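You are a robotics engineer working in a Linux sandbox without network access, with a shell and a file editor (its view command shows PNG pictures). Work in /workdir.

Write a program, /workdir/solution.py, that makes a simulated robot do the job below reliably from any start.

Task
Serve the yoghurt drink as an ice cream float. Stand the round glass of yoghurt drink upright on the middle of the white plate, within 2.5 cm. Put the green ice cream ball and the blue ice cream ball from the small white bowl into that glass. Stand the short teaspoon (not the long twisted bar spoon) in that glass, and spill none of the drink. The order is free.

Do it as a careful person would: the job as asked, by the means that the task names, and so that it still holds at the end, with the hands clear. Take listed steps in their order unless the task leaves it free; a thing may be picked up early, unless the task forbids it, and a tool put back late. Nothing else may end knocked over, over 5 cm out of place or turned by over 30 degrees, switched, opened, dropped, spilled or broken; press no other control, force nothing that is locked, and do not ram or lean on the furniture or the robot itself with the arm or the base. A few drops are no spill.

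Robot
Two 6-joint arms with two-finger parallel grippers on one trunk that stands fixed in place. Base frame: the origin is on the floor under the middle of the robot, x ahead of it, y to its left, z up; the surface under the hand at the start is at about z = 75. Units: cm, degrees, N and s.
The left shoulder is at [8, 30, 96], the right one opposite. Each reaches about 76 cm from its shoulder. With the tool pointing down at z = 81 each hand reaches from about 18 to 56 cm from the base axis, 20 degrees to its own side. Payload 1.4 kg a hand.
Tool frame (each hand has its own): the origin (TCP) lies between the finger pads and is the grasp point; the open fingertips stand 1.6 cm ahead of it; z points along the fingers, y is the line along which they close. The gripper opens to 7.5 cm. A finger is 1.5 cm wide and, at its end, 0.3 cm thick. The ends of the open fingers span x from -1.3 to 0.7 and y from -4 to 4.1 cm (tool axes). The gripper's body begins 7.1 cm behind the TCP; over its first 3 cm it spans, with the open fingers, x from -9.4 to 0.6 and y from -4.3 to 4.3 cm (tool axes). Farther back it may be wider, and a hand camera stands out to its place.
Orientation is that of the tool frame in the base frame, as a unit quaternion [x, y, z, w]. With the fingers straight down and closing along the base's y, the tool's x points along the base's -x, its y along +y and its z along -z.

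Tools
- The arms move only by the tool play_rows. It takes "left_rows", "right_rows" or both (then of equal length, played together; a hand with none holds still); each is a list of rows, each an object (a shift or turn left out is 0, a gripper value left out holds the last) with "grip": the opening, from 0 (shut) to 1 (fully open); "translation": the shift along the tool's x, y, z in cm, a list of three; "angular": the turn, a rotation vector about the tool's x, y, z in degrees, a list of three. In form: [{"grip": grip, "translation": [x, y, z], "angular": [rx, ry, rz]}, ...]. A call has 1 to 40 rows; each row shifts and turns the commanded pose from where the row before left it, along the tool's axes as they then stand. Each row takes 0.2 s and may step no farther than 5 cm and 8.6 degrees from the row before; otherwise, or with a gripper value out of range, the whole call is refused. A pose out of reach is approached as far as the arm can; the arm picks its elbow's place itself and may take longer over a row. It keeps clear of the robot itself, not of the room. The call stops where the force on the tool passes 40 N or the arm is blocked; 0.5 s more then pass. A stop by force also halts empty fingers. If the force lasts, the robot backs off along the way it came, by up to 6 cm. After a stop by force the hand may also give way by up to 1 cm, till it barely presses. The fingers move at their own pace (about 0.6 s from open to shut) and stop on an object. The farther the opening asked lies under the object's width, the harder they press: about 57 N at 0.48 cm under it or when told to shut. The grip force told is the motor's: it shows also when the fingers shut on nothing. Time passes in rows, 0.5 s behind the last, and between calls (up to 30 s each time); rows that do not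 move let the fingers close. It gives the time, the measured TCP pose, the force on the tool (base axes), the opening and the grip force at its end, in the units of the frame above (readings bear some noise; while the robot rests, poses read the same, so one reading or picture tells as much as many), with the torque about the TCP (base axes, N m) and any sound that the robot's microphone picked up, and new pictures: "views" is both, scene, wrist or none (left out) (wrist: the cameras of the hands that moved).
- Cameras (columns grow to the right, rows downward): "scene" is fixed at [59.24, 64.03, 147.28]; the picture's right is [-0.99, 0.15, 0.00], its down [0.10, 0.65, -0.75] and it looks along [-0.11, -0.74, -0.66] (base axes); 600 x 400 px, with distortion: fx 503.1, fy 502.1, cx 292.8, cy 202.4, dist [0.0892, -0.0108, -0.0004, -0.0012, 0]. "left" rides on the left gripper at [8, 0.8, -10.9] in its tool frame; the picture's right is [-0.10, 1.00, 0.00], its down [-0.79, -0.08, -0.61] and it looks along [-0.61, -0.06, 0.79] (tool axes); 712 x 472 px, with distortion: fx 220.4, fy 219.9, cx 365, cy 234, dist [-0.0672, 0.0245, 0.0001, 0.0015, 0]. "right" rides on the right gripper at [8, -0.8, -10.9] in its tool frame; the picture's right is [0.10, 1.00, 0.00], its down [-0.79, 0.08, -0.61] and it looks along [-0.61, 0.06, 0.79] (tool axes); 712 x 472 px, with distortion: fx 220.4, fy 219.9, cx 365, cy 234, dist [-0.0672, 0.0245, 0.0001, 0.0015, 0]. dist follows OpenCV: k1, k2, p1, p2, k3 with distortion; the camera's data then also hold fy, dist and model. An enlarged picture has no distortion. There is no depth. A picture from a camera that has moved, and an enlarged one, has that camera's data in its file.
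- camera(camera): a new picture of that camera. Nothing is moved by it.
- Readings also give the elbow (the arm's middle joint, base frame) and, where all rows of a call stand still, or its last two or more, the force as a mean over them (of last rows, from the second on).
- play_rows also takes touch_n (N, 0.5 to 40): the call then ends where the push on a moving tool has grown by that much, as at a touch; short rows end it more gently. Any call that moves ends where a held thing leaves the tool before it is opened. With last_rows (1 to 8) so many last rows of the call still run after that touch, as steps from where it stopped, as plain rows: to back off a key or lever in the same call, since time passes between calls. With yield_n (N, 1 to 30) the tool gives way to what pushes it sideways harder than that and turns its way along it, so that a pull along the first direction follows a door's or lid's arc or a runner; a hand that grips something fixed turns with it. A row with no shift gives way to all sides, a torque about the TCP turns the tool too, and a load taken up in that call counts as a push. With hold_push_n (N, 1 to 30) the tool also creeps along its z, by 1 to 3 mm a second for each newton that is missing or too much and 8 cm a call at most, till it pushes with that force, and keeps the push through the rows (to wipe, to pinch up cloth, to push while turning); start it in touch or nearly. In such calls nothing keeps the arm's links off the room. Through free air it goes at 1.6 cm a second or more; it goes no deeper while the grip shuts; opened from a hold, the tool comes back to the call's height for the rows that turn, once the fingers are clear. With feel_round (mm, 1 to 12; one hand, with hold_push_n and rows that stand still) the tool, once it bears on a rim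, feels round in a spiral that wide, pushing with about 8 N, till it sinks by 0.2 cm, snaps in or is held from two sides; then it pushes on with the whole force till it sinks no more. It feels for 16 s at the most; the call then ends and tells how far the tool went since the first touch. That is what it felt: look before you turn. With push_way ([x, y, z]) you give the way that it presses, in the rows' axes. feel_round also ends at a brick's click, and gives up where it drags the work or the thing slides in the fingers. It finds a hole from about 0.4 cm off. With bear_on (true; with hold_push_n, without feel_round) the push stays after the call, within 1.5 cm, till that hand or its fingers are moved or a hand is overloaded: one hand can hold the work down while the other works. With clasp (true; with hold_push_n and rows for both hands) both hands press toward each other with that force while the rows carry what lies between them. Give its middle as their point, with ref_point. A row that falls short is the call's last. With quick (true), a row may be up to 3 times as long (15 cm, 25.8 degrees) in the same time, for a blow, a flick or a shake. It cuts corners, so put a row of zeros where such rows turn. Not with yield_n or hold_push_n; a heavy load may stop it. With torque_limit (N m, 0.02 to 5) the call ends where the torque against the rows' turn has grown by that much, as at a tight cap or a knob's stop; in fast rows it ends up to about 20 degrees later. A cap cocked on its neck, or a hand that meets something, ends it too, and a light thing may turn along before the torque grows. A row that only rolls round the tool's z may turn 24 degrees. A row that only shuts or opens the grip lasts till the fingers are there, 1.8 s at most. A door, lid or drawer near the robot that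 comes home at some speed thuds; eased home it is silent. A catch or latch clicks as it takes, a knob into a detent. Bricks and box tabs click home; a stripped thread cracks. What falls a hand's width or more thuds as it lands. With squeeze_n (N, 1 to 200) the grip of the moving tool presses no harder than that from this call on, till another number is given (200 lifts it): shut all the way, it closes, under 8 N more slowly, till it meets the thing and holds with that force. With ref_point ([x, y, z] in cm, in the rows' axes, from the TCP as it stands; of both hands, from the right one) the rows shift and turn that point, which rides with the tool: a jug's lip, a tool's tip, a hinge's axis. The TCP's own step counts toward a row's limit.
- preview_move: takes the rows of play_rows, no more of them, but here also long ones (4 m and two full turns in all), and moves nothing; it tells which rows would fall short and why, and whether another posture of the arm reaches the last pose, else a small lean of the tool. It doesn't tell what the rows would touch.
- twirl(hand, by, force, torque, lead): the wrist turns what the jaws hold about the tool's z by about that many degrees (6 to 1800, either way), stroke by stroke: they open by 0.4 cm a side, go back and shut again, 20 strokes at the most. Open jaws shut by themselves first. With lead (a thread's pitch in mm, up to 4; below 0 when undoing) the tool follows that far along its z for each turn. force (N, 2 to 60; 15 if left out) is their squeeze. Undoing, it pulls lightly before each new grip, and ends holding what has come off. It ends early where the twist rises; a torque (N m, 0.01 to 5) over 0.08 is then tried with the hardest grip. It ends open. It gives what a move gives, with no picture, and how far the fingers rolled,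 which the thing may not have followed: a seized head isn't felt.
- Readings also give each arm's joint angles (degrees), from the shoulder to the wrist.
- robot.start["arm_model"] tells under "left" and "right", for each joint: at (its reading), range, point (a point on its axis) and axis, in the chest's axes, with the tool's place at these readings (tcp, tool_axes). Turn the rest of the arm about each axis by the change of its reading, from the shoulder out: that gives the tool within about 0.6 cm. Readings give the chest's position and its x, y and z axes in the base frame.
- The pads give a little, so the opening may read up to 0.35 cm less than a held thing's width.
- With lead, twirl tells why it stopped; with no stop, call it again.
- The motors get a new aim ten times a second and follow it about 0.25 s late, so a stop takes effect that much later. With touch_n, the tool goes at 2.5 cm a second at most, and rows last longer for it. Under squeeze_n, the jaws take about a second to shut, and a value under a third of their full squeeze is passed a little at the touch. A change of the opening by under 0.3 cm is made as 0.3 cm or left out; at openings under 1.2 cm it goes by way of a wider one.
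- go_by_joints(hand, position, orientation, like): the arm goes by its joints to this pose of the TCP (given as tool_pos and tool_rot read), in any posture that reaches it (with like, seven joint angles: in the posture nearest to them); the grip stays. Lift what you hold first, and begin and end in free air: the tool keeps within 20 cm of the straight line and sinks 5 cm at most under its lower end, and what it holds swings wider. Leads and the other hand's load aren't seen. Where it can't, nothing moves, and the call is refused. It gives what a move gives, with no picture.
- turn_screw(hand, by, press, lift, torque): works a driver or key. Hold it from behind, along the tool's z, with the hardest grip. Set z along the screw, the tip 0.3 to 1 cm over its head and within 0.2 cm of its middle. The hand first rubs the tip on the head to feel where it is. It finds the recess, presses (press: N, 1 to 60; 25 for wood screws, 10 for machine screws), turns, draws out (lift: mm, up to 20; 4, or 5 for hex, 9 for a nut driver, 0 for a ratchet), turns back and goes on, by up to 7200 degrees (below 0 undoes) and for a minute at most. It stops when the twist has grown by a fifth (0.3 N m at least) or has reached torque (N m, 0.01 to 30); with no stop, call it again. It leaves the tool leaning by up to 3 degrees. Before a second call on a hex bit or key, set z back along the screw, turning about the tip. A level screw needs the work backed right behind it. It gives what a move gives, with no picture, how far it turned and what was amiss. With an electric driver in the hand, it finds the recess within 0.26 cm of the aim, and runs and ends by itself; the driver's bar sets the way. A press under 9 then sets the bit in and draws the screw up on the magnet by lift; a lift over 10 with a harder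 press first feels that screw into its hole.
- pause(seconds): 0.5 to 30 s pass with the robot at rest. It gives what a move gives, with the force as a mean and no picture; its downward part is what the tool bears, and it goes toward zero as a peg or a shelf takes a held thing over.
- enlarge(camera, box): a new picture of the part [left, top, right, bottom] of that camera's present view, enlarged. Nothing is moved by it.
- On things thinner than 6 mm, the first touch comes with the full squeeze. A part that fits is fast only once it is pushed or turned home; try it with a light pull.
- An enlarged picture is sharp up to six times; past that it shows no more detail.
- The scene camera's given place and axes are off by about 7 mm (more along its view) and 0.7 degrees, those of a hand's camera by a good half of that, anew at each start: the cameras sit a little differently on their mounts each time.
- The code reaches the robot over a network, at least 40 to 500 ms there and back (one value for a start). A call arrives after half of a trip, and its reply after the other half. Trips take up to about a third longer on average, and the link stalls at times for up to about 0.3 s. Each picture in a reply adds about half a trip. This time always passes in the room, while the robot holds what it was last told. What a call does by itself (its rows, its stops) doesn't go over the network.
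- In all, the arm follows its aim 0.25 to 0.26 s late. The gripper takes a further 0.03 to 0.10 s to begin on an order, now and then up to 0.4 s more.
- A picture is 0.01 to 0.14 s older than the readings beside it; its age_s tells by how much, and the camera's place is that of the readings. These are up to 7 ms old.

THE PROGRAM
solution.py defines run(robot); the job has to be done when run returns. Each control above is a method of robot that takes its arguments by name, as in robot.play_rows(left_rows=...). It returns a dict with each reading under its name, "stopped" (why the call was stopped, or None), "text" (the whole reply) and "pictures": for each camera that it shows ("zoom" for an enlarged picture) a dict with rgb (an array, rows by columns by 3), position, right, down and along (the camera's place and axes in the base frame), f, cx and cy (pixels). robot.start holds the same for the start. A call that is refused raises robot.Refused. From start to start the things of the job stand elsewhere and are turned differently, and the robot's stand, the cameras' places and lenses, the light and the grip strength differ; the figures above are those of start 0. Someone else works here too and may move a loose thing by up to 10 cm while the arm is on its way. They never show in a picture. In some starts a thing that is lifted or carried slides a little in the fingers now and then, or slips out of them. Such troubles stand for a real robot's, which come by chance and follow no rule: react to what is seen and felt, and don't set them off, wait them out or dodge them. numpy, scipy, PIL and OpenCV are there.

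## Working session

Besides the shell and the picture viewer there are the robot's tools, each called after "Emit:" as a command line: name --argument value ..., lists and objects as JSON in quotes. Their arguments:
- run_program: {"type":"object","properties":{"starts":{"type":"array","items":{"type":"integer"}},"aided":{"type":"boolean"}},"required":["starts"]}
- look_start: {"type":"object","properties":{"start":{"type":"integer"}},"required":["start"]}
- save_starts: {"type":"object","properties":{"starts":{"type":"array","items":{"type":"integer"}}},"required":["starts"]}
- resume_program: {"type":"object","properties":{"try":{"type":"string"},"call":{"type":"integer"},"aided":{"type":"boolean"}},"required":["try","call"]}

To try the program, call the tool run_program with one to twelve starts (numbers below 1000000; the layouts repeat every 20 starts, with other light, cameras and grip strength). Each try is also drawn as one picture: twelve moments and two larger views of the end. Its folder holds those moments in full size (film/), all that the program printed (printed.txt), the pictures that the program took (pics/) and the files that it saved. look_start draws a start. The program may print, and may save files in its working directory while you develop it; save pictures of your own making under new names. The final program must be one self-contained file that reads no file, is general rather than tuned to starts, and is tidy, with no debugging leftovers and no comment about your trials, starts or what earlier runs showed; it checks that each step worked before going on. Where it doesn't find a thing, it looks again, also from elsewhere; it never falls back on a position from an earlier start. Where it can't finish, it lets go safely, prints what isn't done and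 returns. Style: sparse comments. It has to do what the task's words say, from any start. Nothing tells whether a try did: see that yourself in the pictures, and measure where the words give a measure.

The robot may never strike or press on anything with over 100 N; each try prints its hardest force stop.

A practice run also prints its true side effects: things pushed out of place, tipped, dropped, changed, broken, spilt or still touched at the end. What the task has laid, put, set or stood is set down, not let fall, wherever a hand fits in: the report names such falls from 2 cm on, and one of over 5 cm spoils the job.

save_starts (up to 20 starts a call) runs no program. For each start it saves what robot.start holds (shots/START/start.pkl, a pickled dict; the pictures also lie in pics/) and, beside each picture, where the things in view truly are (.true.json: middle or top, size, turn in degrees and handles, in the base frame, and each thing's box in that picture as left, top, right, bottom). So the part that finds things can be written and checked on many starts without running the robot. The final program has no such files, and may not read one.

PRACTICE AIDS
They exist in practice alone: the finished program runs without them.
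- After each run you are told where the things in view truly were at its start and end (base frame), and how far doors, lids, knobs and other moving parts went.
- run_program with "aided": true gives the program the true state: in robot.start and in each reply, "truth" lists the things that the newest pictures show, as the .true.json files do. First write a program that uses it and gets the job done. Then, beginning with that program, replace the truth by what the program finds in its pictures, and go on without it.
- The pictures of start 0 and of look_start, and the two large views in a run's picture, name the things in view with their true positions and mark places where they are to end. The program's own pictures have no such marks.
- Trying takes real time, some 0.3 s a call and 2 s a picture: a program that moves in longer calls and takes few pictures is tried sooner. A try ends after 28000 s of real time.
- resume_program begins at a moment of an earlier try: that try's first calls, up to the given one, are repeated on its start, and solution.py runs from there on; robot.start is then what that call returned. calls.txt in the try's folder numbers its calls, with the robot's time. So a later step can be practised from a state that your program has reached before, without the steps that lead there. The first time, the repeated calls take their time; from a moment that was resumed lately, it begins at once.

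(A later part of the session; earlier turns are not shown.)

```bash
cd /workdir; cat src/job.py
```

```text
SHAPES = {'plate': plate_outline, 'bowl': bowl_outline, 'glass': glass_outline}
LIKELY = {'plate': 0.48, 'bowl': 0.42, 'glass': 0.5}
SURE = {'plate': 0.64, 'bowl': 0.52, 'glass': 0.58}
GLASS_GRIP_H = 7.25
BALL_OPENING, BALL_CAGE, BALL_PINCH = 3.6, 2.75, 2.12
SPOON_GRIP, SPOON_OPENING, TIP_CORNER = 3.9, 3.2, np.array([-0.6, 0, 1.6])
SPOON_DROOP, TRIES = 4, 7
GLASS_SQUEEZE, BALL_SQUEEZE, SPOON_SQUEEZE = 35, 1, 12


def turn_by(degrees):
    return rotvec(np.radians(degrees) * UP)


def apart(a, b):
    return np.linalg.norm(flat(a - b))


class HeldGlass:
    """The glass's foot and axis in the tool frame, and the hand's unread tilt."""

    def __init__(self, arm, look, foot):
        self.arm, self.origin = arm, foot
        self.note(look, foot)
        self.unread = look.tool.T @ arm.R

    def note(self, look, foot):
        self.foot, self.axis = look.tool.T @ (foot - look.tcp), look.tool.T @ UP

    def follow(self, look):
        tilt = np.cross(look.tool @ self.axis, UP)[:2]
        foot, tilt, score = look.measure(glass_outline, look.tcp + look.tilted(tilt).tool @ self.foot, 0.8, tilt)
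        log_fit(look, 'glass', foot, tilt, score)  #D
        if score > LIKELY['glass']:
            self.note(look.tilted(tilt), foot)
            log('held', self.foot, self.axis)  #D

    def upright(self, yaw):
        """For a heading of the hand: its orientation as read, and the way from it to the foot."""
        R = rotvec(np.cross(self.arm.R @ self.axis, UP)) @ self.arm.R
        R = turn_by(yaw - heading((R @ self.unread)[:, 2])) @ R
        return R @ self.unread, R @ self.foot


class SpoonGrasp(NamedTuple):
    """along counts from the spoon's middle toward its bowl; with sense 1 the bowl is on the camera's side."""
    arm: Arm
    along: float
    slant: float
    sense: int = 1
    bank: float = 0

    def pose(self, centre, way):
        c, s = np.cos(np.radians(self.slant)), np.sin(np.radians(self.slant))
        x, z = c * self.sense * way + s * UP, s * self.sense * way - c * UP
        R = rotvec(np.radians(self.bank) * way) @ np.c_[x, np.cross(z, x), z]
        return centre + self.along * way - R @ TIP_CORNER, R

    def sights(self):
        """The heights above the grasp from which the camera shows the whole spoon."""
        spoon = np.zeros(3), np.array([1.0, 0, 0])
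        p, R = self.pose(*spoon)
        return [rise for rise in (3.5, 5, 6.5, 8) if self.arm.lens.sees((spoon_points(*spoon) - p - rise * UP) @ R, 45).all()]


class HeldSpoon:
    """The gripped point, the way to its bowl and its tip, in the tool frame."""

    def __init__(self, grasp):
        slant = np.radians(grasp.slant + SPOON_DROOP)
        self.grasp, self.arm, self.grip = grasp, grasp.arm, TIP_CORNER + [0.2, 0, -0.45]
        self.axis = np.array([grasp.sense * np.cos(slant), 0, np.sin(slant)])
        self.tip = self.grip + (SPOON_L / 2 - grasp.along) * self.axis

    def ends(self):
        return np.array([self.tip - SPOON_L * self.axis, self.tip])

    def look(self):
        """Measures the spoon's bowl in a new picture. Gives the picture with the spoon left out."""
        look, axis, scoop = self.arm.look(), self.axis, self.tip - 2.0 * self.axis
        for reach in (1.0, 0.5):
            outline = scoop_outline(look.tool @ axis, look.tool[:, 1])
            seen, _, score = look.measure(outline, look.tcp + look.tool @ scoop, reach, height=reach, lean=0.01)
            scoop = look.tool.T @ (seen - look.tcp)
            axis = unit(scoop - self.grip)
        log('scoop', round(score, 2), scoop + 2.0 * axis, 'was', self.tip)  #D
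        if score > 0.63:
            self.axis, self.tip = axis, scoop + 2.0 * axis
        tip, way = look.tcp + look.tool @ self.tip, look.tool @ self.axis
        rim = scoop_outline(1.15 * way, 1.25 * look.tool[:, 1])(None)[:, :3]
        return look.hiding(tip - 2.1 * way + rim).hiding(tip - np.outer([4, 4, 12, 12], way) + np.outer([.5, -.5, .6, -.6], look.tool[:, 1]))


class Job:
    def __init__(self, robot):
        self.robot, self.room = robot, Room()
        self.arms = [Arm(robot, 'right'), Arm(robot, 'left')]
        self.scene_error = np.zeros(3)
        self.last_seen, self.tried = {}, {name: [] for name in (*BALLS, 'spoon')}
        self.lifted, self.done, self.changed, self.dipped = set(), set(), False, False
        self.sides = itertools.cycle([(37, 35), (27, -35), (7, 50), (45, -10)])

    def take(self, arm):
        for other in self.arms:
            if other is not arm:
                other.park()
        return arm

    def travel(self, arm, p, R, load=None, **options):
        q = arm.solve(p, R)
        if q is None:
            raise Trouble('a place is out of reach')
        body = hand_points(arm.width)
        self.take(arm).swing(q, body if load is None else np.vstack([body, load]), **options)

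    def seize(self, arm, name, *squeeze):
        arm.seize(name, *squeeze)
        self.lifted.add(name)
        self.changed = True

    def deliver(self, arm, action, put_back=None):
        """Tries action for as long as the hand has its load; failing that, puts the load back."""
        name = arm.held
        for attempt in [action] * 3 + [put_back or (lambda: self.put_back(arm))] * 2:
            try:
                return attempt()
            except Trouble as trouble:
                print(f'{TITLES[name]} is not there yet: {trouble}')
                log('trouble', trouble)  #D
                if not (arm.held and arm.holds(name)):
                    arm.held, self.last_seen[name] = None, flat(arm.p) + TABLE * UP
                    return None
        arm.lower(arm.p, TABLE, step=0.8)
        arm.release(1.5)

    def put_back(self, arm):
        p, R = arm.took
        arm.rise(22 if arm.held == 'spoon' else 13)
        self.travel(arm, p + 9 * UP, R)
        arm.reach(p + 1.5 * UP, step=0.8)
        arm.lower(p, p[2] - 0.5)
        arm.relax()
        arm.release(1.2)

    # Finding things

    def scene(self):
        return View(self.robot.camera(camera='scene')['pictures']['scene'])

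    def overviews(self):
        """The counter from the fixed camera, then from the hands, turned several ways."""
        for arm in self.arms:
            arm.park()
        yield self.scene()
        for turn in (35, 0, 65):
            for arm in self.arms:
                self.take(arm).fold(turn)
                yield arm.look()

    def guesses(self, name):
        """Places that may hold a thing, each with whether it clearly does."""
        for view in self.overviews():
            by_hand = isinstance(view, Look)
            plan = Plan(view, cell=0.3 if by_hand and name in SHAPES else 0.2)
            if name == 'spoon':
                peaks = [(score - 0.05, centre[:2]) for score, centre, _ in plan.spoons()][:2]
            else:
                peaks = plan.peaks(1.5 * plan.ball(name, TABLE + BALL_R + 0.4) if name in BALLS else getattr(plan, name)(), 2, 6.0)
            for value, xy in peaks:
                log('guess', name, round(value, 2), xy, rel(name, xy))  #D
                if value > 0.4:
                    yield np.r_[xy, TABLE] - (0 if by_hand else self.scene_error), value > 0.55

    def vantage(self, target, distance, height, steepest, aside, arms):
        """An arm and a pose from which its camera shows target, if need be from beyond the platform's edge."""
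        arms = [arm for arm in self.arms if arm.held] or arms or self.arms
        arms = sorted(arms, key=lambda a: np.linalg.norm(target - a.base) + (12 if a.parked else 0))
        for past, pitch, arm in itertools.product((min(PLATFORM[1, 0] + 6, target[0] + 1), -np.inf), range(steepest, 60, 10), arms):
            for turn in (aside, 0, 25, -25, 50, -50, 75, -75):
                R = tool_frame(heading(target - arm.base) + turn, pitch)
                p = target - distance * R[:, 2]
                p[2] = max(p[2], TABLE + max(height, 22 if arm.held == 'spoon' else 18.5 if 'spoon' in self.lifted else 0))
                sight = p + R @ arm.mount['p'] - target
                if (target[0] + sight[0] * (PLATFORM[1, 2] - target[2]) / sight[2] > past
                        and self.room.clearance(p + hand_points(OPEN) @ R.T, ('clutter',)) > 2.5 and arm.solve(p, R) is not None):
                    return arm, p, R
        return None

    def looks(self, places, name=None, distance=17, steepest=12, aside=0, arms=None):
        """Each of the places, then of the guesses at name, with an arm and its picture. Over a doubtful place the hand stays high."""
        for place, clear in itertools.chain(((place, True) for place in places), self.guesses(name) if name else ()):
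            found = self.vantage(place, distance if clear else 26, 14 if clear else 26, steepest, aside, arms)
            if found:
                arm, p, R = found
                self.travel(arm, p, R, grip=None if arm.held else OPEN)
                yield place, arm, arm.look()

    def measure(self, look, name, reaches, near=None, **options):
        """Updates where a round thing is. Gives the look with its tilt mended, or None."""
        fits = []
        for reach in reaches:
            foot, tilt, score = look.measure(SHAPES[name], self.room.at[name] if near is None else near, reach, **options)
            log_fit(look, name, foot, tilt, score)  #D
            if score > LIKELY[name] and -2.5 < foot[2] - TABLE < 3.5:
                fits.append((score, foot, tilt))
                if score > SURE[name]:
                    break
        if not fits:
            return None
        _, self.room.at[name], tilt = max(fits, key=lambda fit: fit[0])
        return look.tilted(tilt)

    def find(self, name, steepest=12, aside=0):
        """Brings a hand's camera over a round thing and measures it."""
        known = [self.room.at[name]] if name in self.room.at else []
        for place, arm, look in self.looks(known, name, 15 if name == 'bowl' else 17, steepest, aside):
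            look = self.measure(look, name, (2.0, 5.0), near=flat(place) + (TABLE + 0.5) * UP)
            if look:
                return arm, look
        self.room.at.pop(name, None)
        raise Missing(f'{TITLES[name]} was not found')

    def survey(self):
        for arm in self.arms:
            arm.park()
        plan = Plan(self.scene())
        for name in SHAPES:
            value, xy = plan.peaks(getattr(plan, name)(), 1)[0]
            log('survey', name, round(value, 2), xy, rel(name, xy))  #D
            if value > 0.5:
                self.room.at[name] = np.r_[xy, TABLE]
        seen = self.room.at.get('plate')
        self.find('plate')
        if seen is not None and apart(seen, self.room.at['plate']) < 5:
            self.scene_error = flat(seen - self.room.at['plate'])
            for name in set(self.room.at) - {'plate'}:
                self.room.at[name] = self.room.at[name] - self.scene_error

    # The glass

    def glass_grasp(self, foot):
        """The arm and the steepest side grasp that reach the glass with some way to spare."""
        for spare, pitch in [(1.6, pitch) for pitch in range(45, 66, 3)] + [(0.7, pitch) for pitch in range(63, 73, 3)] + [(-0.5, 72)]:
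            for arm in sorted(self.arms, key=lambda a: np.linalg.norm(foot - a.base)):
                for turn in (0, 15, -15, 30, -30, 45, -45):
                    R = tool_frame(heading(foot - arm.base) + turn, pitch)
                    p, ahead = foot + (GLASS_GRIP_H + 0.65 / np.sin(np.radians(pitch))) * UP, unit(flat(R[:, 2]))
                    way = np.array([p - back * R[:, 2] + hand_points(OPEN) @ R.T for back in (0, 4, 8)])
                    if self.room.clearance(way, ('glass', 'plate')).min() > 1.5 and all(
                            arm.solve(p + d, R) is not None for d in (spare * ahead, (spare - 1) * ahead + 6 * UP, 2 * UP - 12 * R[:, 2])):
                        return arm, R, p - foot
        raise Trouble('the glass is out of reach')

    def grasp_glass(self):
        if 'glass' not in self.room.at:
            self.find('glass')
        foot = self.room.at['glass']
        arm, R, grip = self.glass_grasp(foot)
        self.travel(arm, foot + grip - 12 * R[:, 2] + 2 * UP, R, grip=OPEN)
        for back, reach, leeway in ((6.5, 2.0, 5.0), (3.0, 1.0, 2.0), (0.0, 0.7, 1.5), (0.0, 0.5, 1.5)):
            if not self.measure(arm.look(), 'glass', (reach, 5.0)):
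                arm.rise(15)
                self.find('glass')
                raise Trouble('the glass was not where it had been seen')
            if apart(self.room.at['glass'], foot) > leeway:
                raise Trouble('the glass has moved')
            foot = self.room.at['glass']
            if np.linalg.norm(foot + grip - back * R[:, 2] - arm.p) > 0.3:
                arm.reach(foot + grip - back * R[:, 2], step=1.5 if back else 0.6, within=0.5 if back else 0.2)
        self.seize(arm, 'glass', GLASS_SQUEEZE)
        look = self.measure(arm.look(), 'glass', (0.5, 1.5))
        if not look:
            self.release_glass(arm)
            raise Trouble('the glass does not show in the hand')
        return HeldGlass(arm, look, self.room.at.pop('glass'))

    def release_glass(self, arm):
        arm.release(OPEN)
        arm.shift(2.5 * UP - 1.0 * unit(flat(arm.R[:, 2])), step=0.6)
        arm.shift(5 * UP - 3.0 * unit(flat(arm.R[:, 2])))

    def glass_route(self, glass, spot):
        """The heading and the height with which the held glass gets to spot most freely."""
        arm, choices = glass.arm, []
        now = heading(arm.R[:, 2])
        level, hang = glass.upright(now)
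        body = np.vstack([hand_points(arm.width) @ level.T, hang + glass_points()])
        for turn in heading(spot - arm.base) - now + np.array([0, -10, 10, -20, 20, -30, 30, -45, 45, -60, 60]):
            end = spot - turn_by(turn) @ hang
            if all(arm.solve(end + rise * UP, turn_by(turn) @ level) is not None for rise in (0, 3)):
                gap = self.room.clearance(end + body @ turn_by(turn).T, ('plate',))
                choices.append((min(gap, 3.5) - 0.02 * len(choices), turn, end))
        if not choices:
            raise Trouble('its place is out of reach')
        gap, turn, end = max(choices, key=lambda choice: choice[0])
        lowest = max(spot[2], glass.origin[2] + PLATE_FLOOR * (apart(arm.p, end) > 12)) - hang[2] + 2.6
        for height in lowest + np.arange(0, 10, 0.8):
            way = [flat(arm.p + s * (end - arm.p)) + height * UP + body @ turn_by(s * turn).T for s in np.linspace(0, 1, 25)]
            if self.room.clearance(np.array(way), ('plate',)).min() > min(1.5, gap):
                break
        return now + turn, height

    def step_glass(self, glass, by, yaw, step):
        """Moves the laden hand by what the readings call for, since its sag changes on the way."""
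        arm = glass.arm
        arm.shift(by, glass.upright(yaw)[0] @ arm.R.T @ arm.aim_R, step=step, turn=2.0)

    def carry_glass(self, glass, to_plate):
        arm = glass.arm
        for _ in range(16):
< truncated lines 313-449 >
            if look:
                self.room.at[colour] = ball + self.room.at['bowl'] - bowl
                self.spot_balls_in_bowl(look)
        elif not self.spot_ball(look, colour, ball, leeway, height=0.6):
            look = None
        if not look or apart(self.room.at[colour], ball) > leeway:
            raise Trouble(f'{TITLES[colour]} is not where it was')
        return self.room.at[colour] - look.tool @ BALL_IN_HAND

    def pick_ball(self, colour):
        in_bowl = self.find_ball(colour)
        arm, R = self.ball_grasp(colour)
        self.travel(arm, self.room.at[colour] - R @ BALL_IN_HAND + 10 * UP, R, grip=BALL_OPENING)
        self.tried[colour].append(R)
        arm.reach(self.track_ball(arm, colour, in_bowl, 1.5, 4.0) + 3.2 * UP, step=1.2, within=0.4)
        goal = self.track_ball(arm, colour, in_bowl, 0.8, 1.5)
        arm.reach(goal + 0.6 * UP, step=0.5, within=0.3, slack=1.1)
        log('at ball', arm.p - goal)  #D
        if arm.p[2] > goal[2] + 1.4 or apart(arm.p, goal) > 0.8:
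            raise Trouble(f'the fingers did not get round {TITLES[colour]}')
        arm.grip(BALL_CAGE, wait=1, squeeze_n=BALL_SQUEEZE)
        arm.reach(np.r_[arm.p[:2], goal[2]], step=0.3, within=0.25, slack=1.2)
        if not in_bowl:
            arm.lower(arm.p, goal[2] - 1.0)
        log('at ball', arm.p - goal)  #D
        self.seize(arm, colour, BALL_SQUEEZE, BALL_PINCH)
        del self.room.at[colour]
        return arm

    def drop_ball(self, arm):
        arm.rise()
        top = self.room.at['glass'] + 9.2 * UP
        for pitch in (17, 24, 31, 38, 45):
            R = tool_frame(heading(top - arm.base), pitch)
            spot = unit(flat(R[:, 2])) * (pitch - 15) * 0.035 - R @ BALL_IN_HAND
            if all(arm.solve(top + spot + R[:, 2] * 2 + rise * UP, R) is not None for rise in (0, 7)):
                break
        self.travel(arm, top + spot + (8 if 'spoon' in self.lifted else 5) * UP, R, step=1.5)
        for rise, reach, leeway in ((1.8, 2.0, 4.0), (-1.7, 0.7, 1.5)):
            self.face_glass(arm, arm.look(), reach, leeway)
            log_truth(arm.held)  #D
            arm.reach(self.room.at['glass'] + spot + (9.2 + rise) * UP, step=0.7, within=0.3)
        self.face_glass(arm, arm.look(), 0.5, 1.5)
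        log_truth(arm.held)  #D
        miss = arm.p - self.room.at['glass'] - spot
        if apart(miss, 0) > 1.3 or miss[2] > 9.2:
            raise Trouble('it did not get into the mouth of the glass')
        arm.release(0.8)
        arm.shift(7 * UP, step=0.8)

    def add_ball(self, colour):
        arm = self.pick_ball(colour)
        self.deliver(arm, lambda: self.drop_ball(arm))

    # The spoon

    def spot_spoon(self, look, near, reach, least, headings=range(0, 360, 6)):
        plan = Plan.around(look, near, reach + 11, 0.125)
        for score, centre, way in plan.spoons(near[2], headings, plan.distance(near) < reach):
            log_spoon(look, centre, heading(way), score)  #D
            if score > least:
                self.last_seen['spoon'] = centre
                return centre, way
        return None

    def find_spoon(self):
        known = [self.last_seen.pop('spoon')] if 'spoon' in self.last_seen else []
        for place, arm, look in self.looks(known, 'spoon'):
            spoon = self.spot_spoon(look, place, 13, 0.48)
            if spoon:
                beyond = spoon[0] + 14 * unit(flat(spoon[0] - arm.base))
                self.room.map_clutter([look] + [found[2] for found in self.looks([beyond], None, 20, 22, arms=[arm])], *spoon)
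                log_clutter(self.room)  #D
                return spoon
        raise Missing('the teaspoon was not found')

    def spoon_grasps(self, turning):
        """Grasps by the handle's end to stand the spoon, or nearer its middle to lay it down better."""
        arms = sorted(self.arms, key=lambda a: a.parked)
        grasps = [SpoonGrasp(arm, -SPOON_GRIP, slant) for slant in (25, 20, 15, 10) for arm in arms]
        if turning:
            holds = ((-1, 0), (-SPOON_GRIP, 0), (-1, 11), (-1, -11), (-1, 18), (-1, -18))
            grasps = [SpoonGrasp(arm, along, slant, sense, bank) for along, bank in holds
                      for slant in (0, -12, 12, -24, 24) for arm in arms for sense in (1, -1)]
        return [grasp for grasp in grasps if grasp.sights()]

    def hand_fits(self, grasp, spoon, spare):
        (p, R), hand = grasp.pose(*spoon), hand_points(SPOON_OPENING)
        out = unit(flat(p - grasp.arm.base))
        return (self.room.clearance(p + hand[hand[:, 2] < -2] @ R.T) > 1.2 + spare
                and all(grasp.arm.solve(p + d, R) is not None for d in (spare * out - UP, spare * out + 11 * UP, -spare * out)))

    def spoon_entry(self, grasp):
        """The hand's orientation with the held spoon standing in the glass."""
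        arm, foot, choices = grasp.arm, self.room.at['glass'], []
        for lean in (13, 18, 22):
            for turn in (0, 15, -15, 30, -30, 45, -45, 60, -60):
                pitch = 90 - grasp.slant - SPOON_DROOP - lean
                R = tool_frame(heading(foot - arm.base) + turn, pitch)
                p, back = foot + 11 * UP, -unit(flat(R[:, 2]))
                gap = self.room.clearance(p + hand_points(SPOON_OPENING) @ R.T, ('glass', 'clutter'))
                if gap > 1.8 and all(arm.solve(p + d, R) is not None for d in (-UP, 13 * UP, 13 * UP + 8 * back)):
                    choices.append((min(gap, 4) - abs(turn) / 60 - abs(pitch - 48) / 10, R))
        return max(choices, key=lambda choice: choice[0])[1] if choices else None

    def better_place(self, grasp, spoon, spare):
        """Where grasp can lay the spoon so that it can then be taken by the handle's end."""
        enders = [g for g in self.spoon_grasps(False) if g.slant >= 20 and self.spoon_entry(g) is not None]
        moves = [(turn, np.array([x, y, 0])) for turn in range(-160, 161, 20) for x in (-8, -4, 0, 4, 8, 12) for y in (-8, -4, 0, 4, 8)]
        for turn, by in sorted(moves, key=lambda move: abs(move[0]) / 15 + np.linalg.norm(move[1]))[1:]:
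            centre, way = spoon[0] + by, turn_by(turn) @ spoon[1]
            carried = [(spoon[0] + share * by + 4 * UP, turn_by(share * turn) @ spoon[1]) for share in (1 / 3, 2 / 3)]
            if (self.room.clearance(spoon_points(centre + 0.5 * UP, way)) > 3 and self.hand_fits(grasp, (centre, way), spare + 0.5)
                    and all(self.room.clearance(spoon_points(*pose)) > 1.5 and self.hand_fits(grasp, pose, spare) for pose in carried)
                    and any(all(self.hand_fits(g, (centre, turn_by(k) @ way), 1.5) for k in (-9, 9)) for g in enders)):
                return centre, way
        return None

    def track_spoon(self, arm, spoon, reach, turn):
        seen = self.spot_spoon(arm.look(), spoon[0], reach, 0.38, heading(spoon[1]) + np.linspace(-turn, turn, 17))
        if not seen:
            raise Trouble('the teaspoon is not where it was')
        self.room.shift_clutter(seen[0] - spoon[0])
        return seen

    def hover_over_spoon(self, spoon):
        """Brings a hand over the spoon. Gives the grasp, the spoon as seen from there, and where to lay it if need be."""
        def serves(grasp, turning, spare):
            if not self.hand_fits(grasp, spoon, spare):
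                return None
            return self.better_place(grasp, spoon, spare) if turning else self.spoon_entry(grasp)
        for turning in (False, True):
            for grasp in sorted(self.spoon_grasps(turning), key=self.tried['spoon'].count):
                if self.tried['spoon'].count(grasp) < 2 and serves(grasp, turning, 0.6) is not None:
                    p, R = grasp.pose(*spoon)
                    self.travel(grasp.arm, p + 10 * UP, R, grip=SPOON_OPENING)
                    spoon = self.track_spoon(grasp.arm, spoon, 5.5, 20)
                    use = serves(grasp, turning, 0.2)
                    log('spoon plan', grasp.arm.side, grasp[1:], turning, use if turning else use is not None)  #D
                    if use is not None:
                        return grasp, spoon, use if turning else None
        raise Trouble('the teaspoon is out of reach')

    def pick_spoon(self, grasp, spoon):
        arm = grasp.arm
        for rise in (grasp.sights()[0], 1.5):
            p, R = grasp.pose(*spoon)
            arm.shift(p + (rise + self.room.ground(p) - TABLE) * UP - arm.p, R, step=1.0)
            if rise > 2:
                spoon = self.track_spoon(arm, spoon, 1.8, 8)
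        touched = arm.lower(p, p[2] - 2.0)
        log('spoon touch', touched, arm.p - p)  #D
        if arm.p[2] > p[2] + self.room.ground(p) - TABLE + 3.0:
            raise Trouble('the fingers did not get down to the teaspoon')
        self.seize(arm, 'spoon', SPOON_SQUEEZE)
        arm.ease(SPOON_SQUEEZE)
        return HeldSpoon(grasp)

    def lift_spoon(self, held, height):
        """Draws it out from under the robot's platform first."""
        arm = held.arm
        under = PLATFORM[1, 0] + 2.5 - (arm.p + held.ends() @ arm.R.T)[:, 0].min()
        if under > 0 and arm.p[2] < PLATFORM[1, 2]:
            arm.took = arm.took[0] + [under, 0, 0], arm.took[1]
            arm.shift([under, 0, 2.0], step=0.8)
        arm.rise(height)

    def lay_spoon(self, held, place):
        arm, (p, R) = held.arm, held.grasp.pose(*place)
        self.lift_spoon(held, 6.0)
        arm.shift(p + 4 * UP - arm.p, R, turn=5.0)
        arm.shift(-2 * UP, step=1.0)
        arm.lower(p, p[2] - 2.0)
        arm.relax()
        arm.release(SPOON_OPENING)
        self.last_seen['spoon'] = place[0]
        arm.rise()

    def stand_spoon(self, held):
        arm, entry = held.arm, self.spoon_entry(held.grasp)
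        self.lift_spoon(held, 14 if arm.R[2, 2] < -0.85 else 24)
        if entry is None:
            raise Trouble('the glass is out of reach')
        back = -unit(flat(entry[:, 2]))
        self.travel(arm, self.room.at['glass'] + 11.5 * UP + 8 * back - entry @ held.tip, entry, load=held.ends(), step=2.0)
        for behind, reach, leeway in ((4.0, 2.0, 4.0), (0.2, 1.0, 1.5)):
            look = self.face_glass(arm, held.look(), reach, leeway)
            log_truth('spoon')  #D
            goal = self.room.at['glass'] + behind * back - look.tool @ held.tip
            arm.reach(goal + 11.0 * UP, step=1.0, within=0.3)
        if arm.lower(goal, goal[2] + 7.2, step=0.7):
            raise Trouble('it met the rim')
        look = self.face_glass(arm, held.look(), 0.7, 1.5)
        log_truth('spoon')  #D
        goal = self.room.at['glass'] + 0.9 * back - look.tool @ held.tip
        if apart(goal, arm.p) > 2.8:
            raise Trouble('it is not in the mouth of the glass')
        self.dipped = True
        arm.shift(goal + 2.6 * UP - arm.p, step=0.5)
        touched = arm.lower(goal, goal[2] + 0.4, step=0.45, gently=True)
        log('spoon in', touched, arm.p - goal)  #D
        if arm.p[2] > goal[2] + 3.0:
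            raise Trouble('it did not reach the bottom')
        arm.look()  #D
        log_truth('spoon')  #D
        arm.release(2.3)
        arm.shift(2.5 * back + 3.5 * UP, step=0.7)
        arm.shift(2 * back + (TABLE + 19 - arm.p[2]) * UP)

    def add_spoon(self):
        for _ in range(2):
            grasp, spoon, place = self.hover_over_spoon(self.find_spoon())
            self.tried['spoon'].append(grasp)
            held = self.pick_spoon(grasp, spoon)
            self.tried['spoon'].clear()
            self.dipped = False
            if place is None:
                return self.deliver(held.arm, lambda: self.stand_spoon(held))
            self.deliver(held.arm, lambda: self.lay_spoon(held, place))

    # The whole job

    def inspect(self):
        """Looks at the glass, from up to three sides, and notes what is where it belongs."""
        offsets = []
        self.done.discard('glass')
        for steepest, aside in ((17, 0), next(self.sides), next(self.sides)):
            arm, look = self.find('glass', steepest, aside)
            foot = self.room.at['glass']
            log('afloat', [round(look.afloat(colour, foot), 2) for colour in BALLS], sorted(self.lifted))  #D
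            self.done |= {colour for colour in BALLS if colour in self.lifted and look.afloat(colour, foot) > 0.3}
            if 'spoon' in self.lifted - self.done:
                near = arm.close_up(look, foot + np.vstack([circle(2, 4.5, 12), circle(14, 5, 12)])[:, :3])
                keep(near, name='near', foot=foot, tilt=(0, 0), score=1, px=near.project(foot + glass_points()))  #D
                log('handle', round(near.handle(foot), 2), self.dipped)  #D
                if near.handle(foot) > (0.06 if self.dipped else 0.15):
                    self.done.add('spoon')
            if self.measure(look.hiding(foot + glass_points()), 'plate', (1.5, 4.0), near=foot - PLATE_FLOOR * UP, height=0.4, lean=1.0):
                offsets.append(apart(foot, self.room.at['plate']))
                log('off the middle', foot - self.room.at['plate'])  #D
            if offsets and np.mean(offsets) < (1.5 if len(offsets) == 1 else 1.9):
                self.done.add('glass')
            if self.done >= self.lifted:
                break
        if not offsets:
            self.room.at.pop('plate', None)

    def attempt(self, step, *args):
        """Gives the number of tries that it counts for."""
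        cost = 1
        try:
            step(*args)
        except Trouble as trouble:
            print(f'trying again: {trouble}')
            log('trouble', trouble)  #D
            if isinstance(trouble, Missing):
                cost, self.changed = 3, bool(self.lifted)
        for arm in self.arms:
            try:
                arm.rise()
            except Trouble as trouble:
                print(trouble)
        return cost

    def serve(self):
        """Gives the things that did not get to their places."""
        steps = {'glass': (self.place_glass,), 'green': (self.add_ball, 'green'), 'blue': (self.add_ball, 'blue'), 'spoon': (self.add_spoon,)}
        tries = dict.fromkeys(steps, 0)
        self.attempt(self.survey)
        while True:
            left = [name for name in steps if name not in self.done and tries[name] < TRIES and (name == 'glass' or 'glass' in self.room.at)]
            if not left:
                return [name for name in steps if name not in self.done]
            name = min(set(left) & set(BALLS), key=lambda colour: (tries[colour], BALLS.index(colour))) if left[0] in BALLS else left[0]
            tries[name] += self.attempt(*steps[name])
            if self.changed:
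                self.attempt(self.inspect)
                self.changed = False


def run(robot):
    robot = Spy(robot)  #D
    job = Job(robot)
    left = job.serve()
    for arm in job.arms:
        job.attempt(arm.park)
    for name in left:
        print(f'not done: {TITLES[name]} is not seen', 'on the middle of the plate' if name == 'glass' else 'in the glass')
    robot.done()  #D
```

```bash
cd /workdir; sed -n 305,455p src/job.py
```

```text
    def step_glass(self, glass, by, yaw, step):
        """Moves the laden hand by what the readings call for, since its sag changes on the way."""
        arm = glass.arm
        arm.shift(by, glass.upright(yaw)[0] @ arm.R.T @ arm.aim_R, step=step, turn=2.0)

    def carry_glass(self, glass, to_plate):
        arm = glass.arm
        for _ in range(16):
            look = arm.look()
            glass.follow(look)
            spot = self.room.at['plate'] + PLATE_FLOOR * UP if to_plate else glass.origin
            foot = arm.p + arm.R @ glass.unread.T @ glass.foot
            if to_plate and apart(foot, spot) < 3.5:
                tilt = arm.R @ logrot(glass.unread.T)
                look = look.hiding(arm.p + arm.R @ glass.foot + glass_points() @ rotvec(np.cross(UP, arm.R @ glass.axis)).T)
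                look = self.measure(look, 'plate', (1.5, 5.0), tilt=tilt[:2], lean=3.0)
                if not look:
                    self.place_from_scene('plate')
                    continue
                if np.linalg.norm(logrot(look.tool @ glass.unread @ arm.R.T)) > np.radians(4):
                    glass.unread = look.tool.T @ arm.R
                spot = self.room.at['plate'] + PLATE_FLOOR * UP
            yaw, height = self.glass_route(glass, spot)
            goal = spot - glass.upright(yaw)[1]
            if apart(goal, arm.p) < 1.3 and abs(yaw - heading(arm.R[:, 2])) < 12:
                return self.set_glass_down(glass, spot)
            now, here = heading(arm.R[:, 2]), arm.p - 0.5 * unit(flat(arm.R[:, 2]))
            for _ in range(7):
                if arm.p[2] < height - 0.5:
                    self.step_glass(glass, (flat(here) + height * UP - arm.p).clip(-1, [1, 1, 2.5]), now, 0.5)
            share = 1 / np.ceil(apart(goal, arm.p) / 10)
            self.step_glass(glass, share * flat(goal - arm.p) + (height - arm.p[2]) * UP, now + share * (yaw - now), 1.2)
        raise Trouble('it did not come to its place')

    def place_from_scene(self, name):
        plan = Plan(self.scene())
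        value, xy = plan.peaks(getattr(plan, name)(), 1)[0]
        spot = np.r_[xy, self.room.at[name][2]] - self.scene_error
        if value < 0.4 or apart(spot, self.room.at[name]) < 2:
            raise Trouble(f'{TITLES[name]} does not show')
        self.room.at[name] = spot

    def set_glass_down(self, glass, spot):
        """Aims short by the arm's sideways sag, which springs back as the glass is set down."""
        arm, yaw = glass.arm, heading(glass.arm.R[:, 2])
        goal = spot - glass.upright(yaw)[1] + 0.8 * flat(arm.p - arm.aim).clip(-1, 1)
        self.step_glass(glass, flat(goal - arm.p), yaw, 0.5)
        touched = arm.lower(goal, goal[2] - 1.5)
        log('set down', touched, arm.p - goal)  #D
        if not touched or arm.p[2] > goal[2] + 1.5:
            raise Trouble('it did not come to stand')
        self.room.at['glass'] = spot
        self.release_glass(arm)

    def place_glass(self):
        if 'plate' not in self.room.at:
            self.find('plate')
        glass = self.grasp_glass()
        self.deliver(glass.arm, lambda: self.carry_glass(glass, True), lambda: self.carry_glass(glass, False))
        if 'glass' not in self.room.at:
            self.room.at['glass'] = self.last_seen.get('glass', glass.origin)
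            glass.arm.release(OPEN)

    def face_glass(self, arm, look, reach, leeway):
        """Measures the glass from a hand that brings something."""
        foot = self.room.at['glass']
        look = self.measure(look, 'glass', (reach, 5.0))
        if not look:
            arm.rise(24 if arm.held == 'spoon' else 15)
            self.find('glass')
        if not look or apart(self.room.at['glass'], foot) > leeway:
            raise Trouble('the glass has moved')
        return look

    # The balls

    def spot_ball(self, look, colour, near, reach, height=0.1):
        """Measures a ball near a place, if it shows; height tells how well its level is known."""
        plan = Plan.around(look, near, reach + 5, 0.1 if reach < 8 else 0.15)
        score = plan.ball(colour, near[2]) * (plan.distance(near) < reach)
        if 'glass' in self.room.at:
            score *= plan.distance(look.on_plane(look.project(self.room.at['glass'] + DRINK_H * UP), near[2])) > DRINK_R
        value, xy = plan.peaks(score, 1)[0]
        centre, _, score = look.measure(ball_outline(colour), np.r_[xy, near[2]], 0.2 + height, height=height, lean=0.01)
        log_fit(look, colour, centre, (0, 0), score, value)  #D
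        if value > 0.15 and score > 0.4:
            self.room.at[colour] = centre
            return True
        return False

    def spot_balls_in_bowl(self, look):
        for colour in BALLS:
            if colour not in self.done:
                self.spot_ball(look, colour, self.room.at['bowl'] + (BOWL_FLOOR + BALL_R) * UP, 4.0)

    def find_ball(self, colour):
        """Tells whether it lies in the bowl."""
        def elsewhere(places, name=None):
            for place, _, look in self.looks(places, name):
                if self.spot_ball(look, colour, flat(place) + (TABLE + BALL_R + 0.8) * UP, 16, height=0.8):
                    self.last_seen[colour] = flat(self.room.at[colour]) + TABLE * UP
                    return apart(self.room.at[colour], self.room.at.get('bowl', 0)) > BOWL_R
            return False
        for name in BALLS:
            self.room.at.pop(name, None)
        if colour in self.last_seen and elsewhere([self.last_seen.pop(colour)]):
            return False
        self.room.at.pop(colour, None)
        for steepest, aside in ((12, 0), (2, 40), (22, -40)):
            self.spot_balls_in_bowl(self.find('bowl', steepest, aside)[1])
            if colour in self.room.at:
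                return True
        if elsewhere([self.room.at[name] for name in ('glass', 'bowl') if name in self.room.at], colour):
            return False
        raise Missing(f'{TITLES[colour]} was not found')

    def ball_grasp(self, colour):
        """The arm and the orientation whose fingers get round the ball most freely, unlike those that failed."""
        ball = self.room.at[colour]
        frames = np.array([(turn, pitch, roll) for pitch in range(0, 46, 5) for turn in (range(-180, 180, 15) if pitch else [0])
                           for roll in range(-180, 180, 10) if np.sin(np.radians(pitch)) * abs(np.sin(np.radians(roll))) < 0.25])
        turn, pitch, roll = frames.T
        awkward = np.abs((turn - roll + 180) % 360 - 180) / 600 + pitch * (1 - np.cos(np.radians(turn))) / 150 + (pitch - 15).clip(0) / 50
        wide, caged = (hand_points(width) - BALL_IN_HAND for width in (BALL_OPENING, BALL_CAGE))
        choices = []
        for arm in self.arms:
            Rs = np.array([tool_frame(heading(ball - arm.base) + frame[0], *frame[1:]) for frame in frames])
            above, there = ball + 0.6 * UP + wide @ Rs.transpose(0, 2, 1), ball + caged @ Rs.transpose(0, 2, 1)
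            near = np.minimum(*(self.room.clearance(pts, (colour, 'clutter')) for pts in (above, there + 0.15 * UP)))
            far = self.room.clearance(there[:, caged[:, 2] < -5], set(self.room.at) - {'glass'} | {'clutter'})
            value = 1.5 * np.minimum(near, 0.5) + 0.5 * np.minimum(far - 2.5, 0) - 2 * np.abs(Rs[:, 2, 1]) - awkward - 0.3 * arm.parked
            for R in self.tried[colour]:
                value -= 0.7 * (np.einsum('nij,ij->n', Rs, R) > 1 + 2 * np.cos(np.radians(25)))
            choices += [(value[k], arm, Rs[k]) for k in np.flatnonzero((near > -1.0) & (far > 0.5))]
        for value, arm, R in sorted(choices, key=lambda choice: -choice[0]):
            if all(arm.solve(ball - R @ BALL_IN_HAND + rise * UP + 0.7 * R[:, 2], R) is not None for rise in (0, 11)):
                log('ball grasp', arm.side, round(value, 2), 'z', R[:, 2], 'x', R[:, 0], 'tilt', round(R[2, 1], 2))  #D
                return arm, R
        raise Trouble(f'{TITLES[colour]} is out of reach')

    def track_ball(self, arm, colour, in_bowl, reach, leeway):
        """The hand's place for gripping the ball. One that the bowl's rim hides is placed by the bowl."""
        ball, bowl, look = self.room.at[colour], self.room.at.get('bowl'), arm.look()
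        if in_bowl:
            look = self.measure(look, 'bowl', (reach, 5.0))
            if look:
                self.room.at[colour] = ball + self.room.at['bowl'] - bowl
                self.spot_balls_in_bowl(look)
        elif not self.spot_ball(look, colour, ball, leeway, height=0.6):
            look = None
        if not look or apart(self.room.at[colour], ball) > leeway:
```

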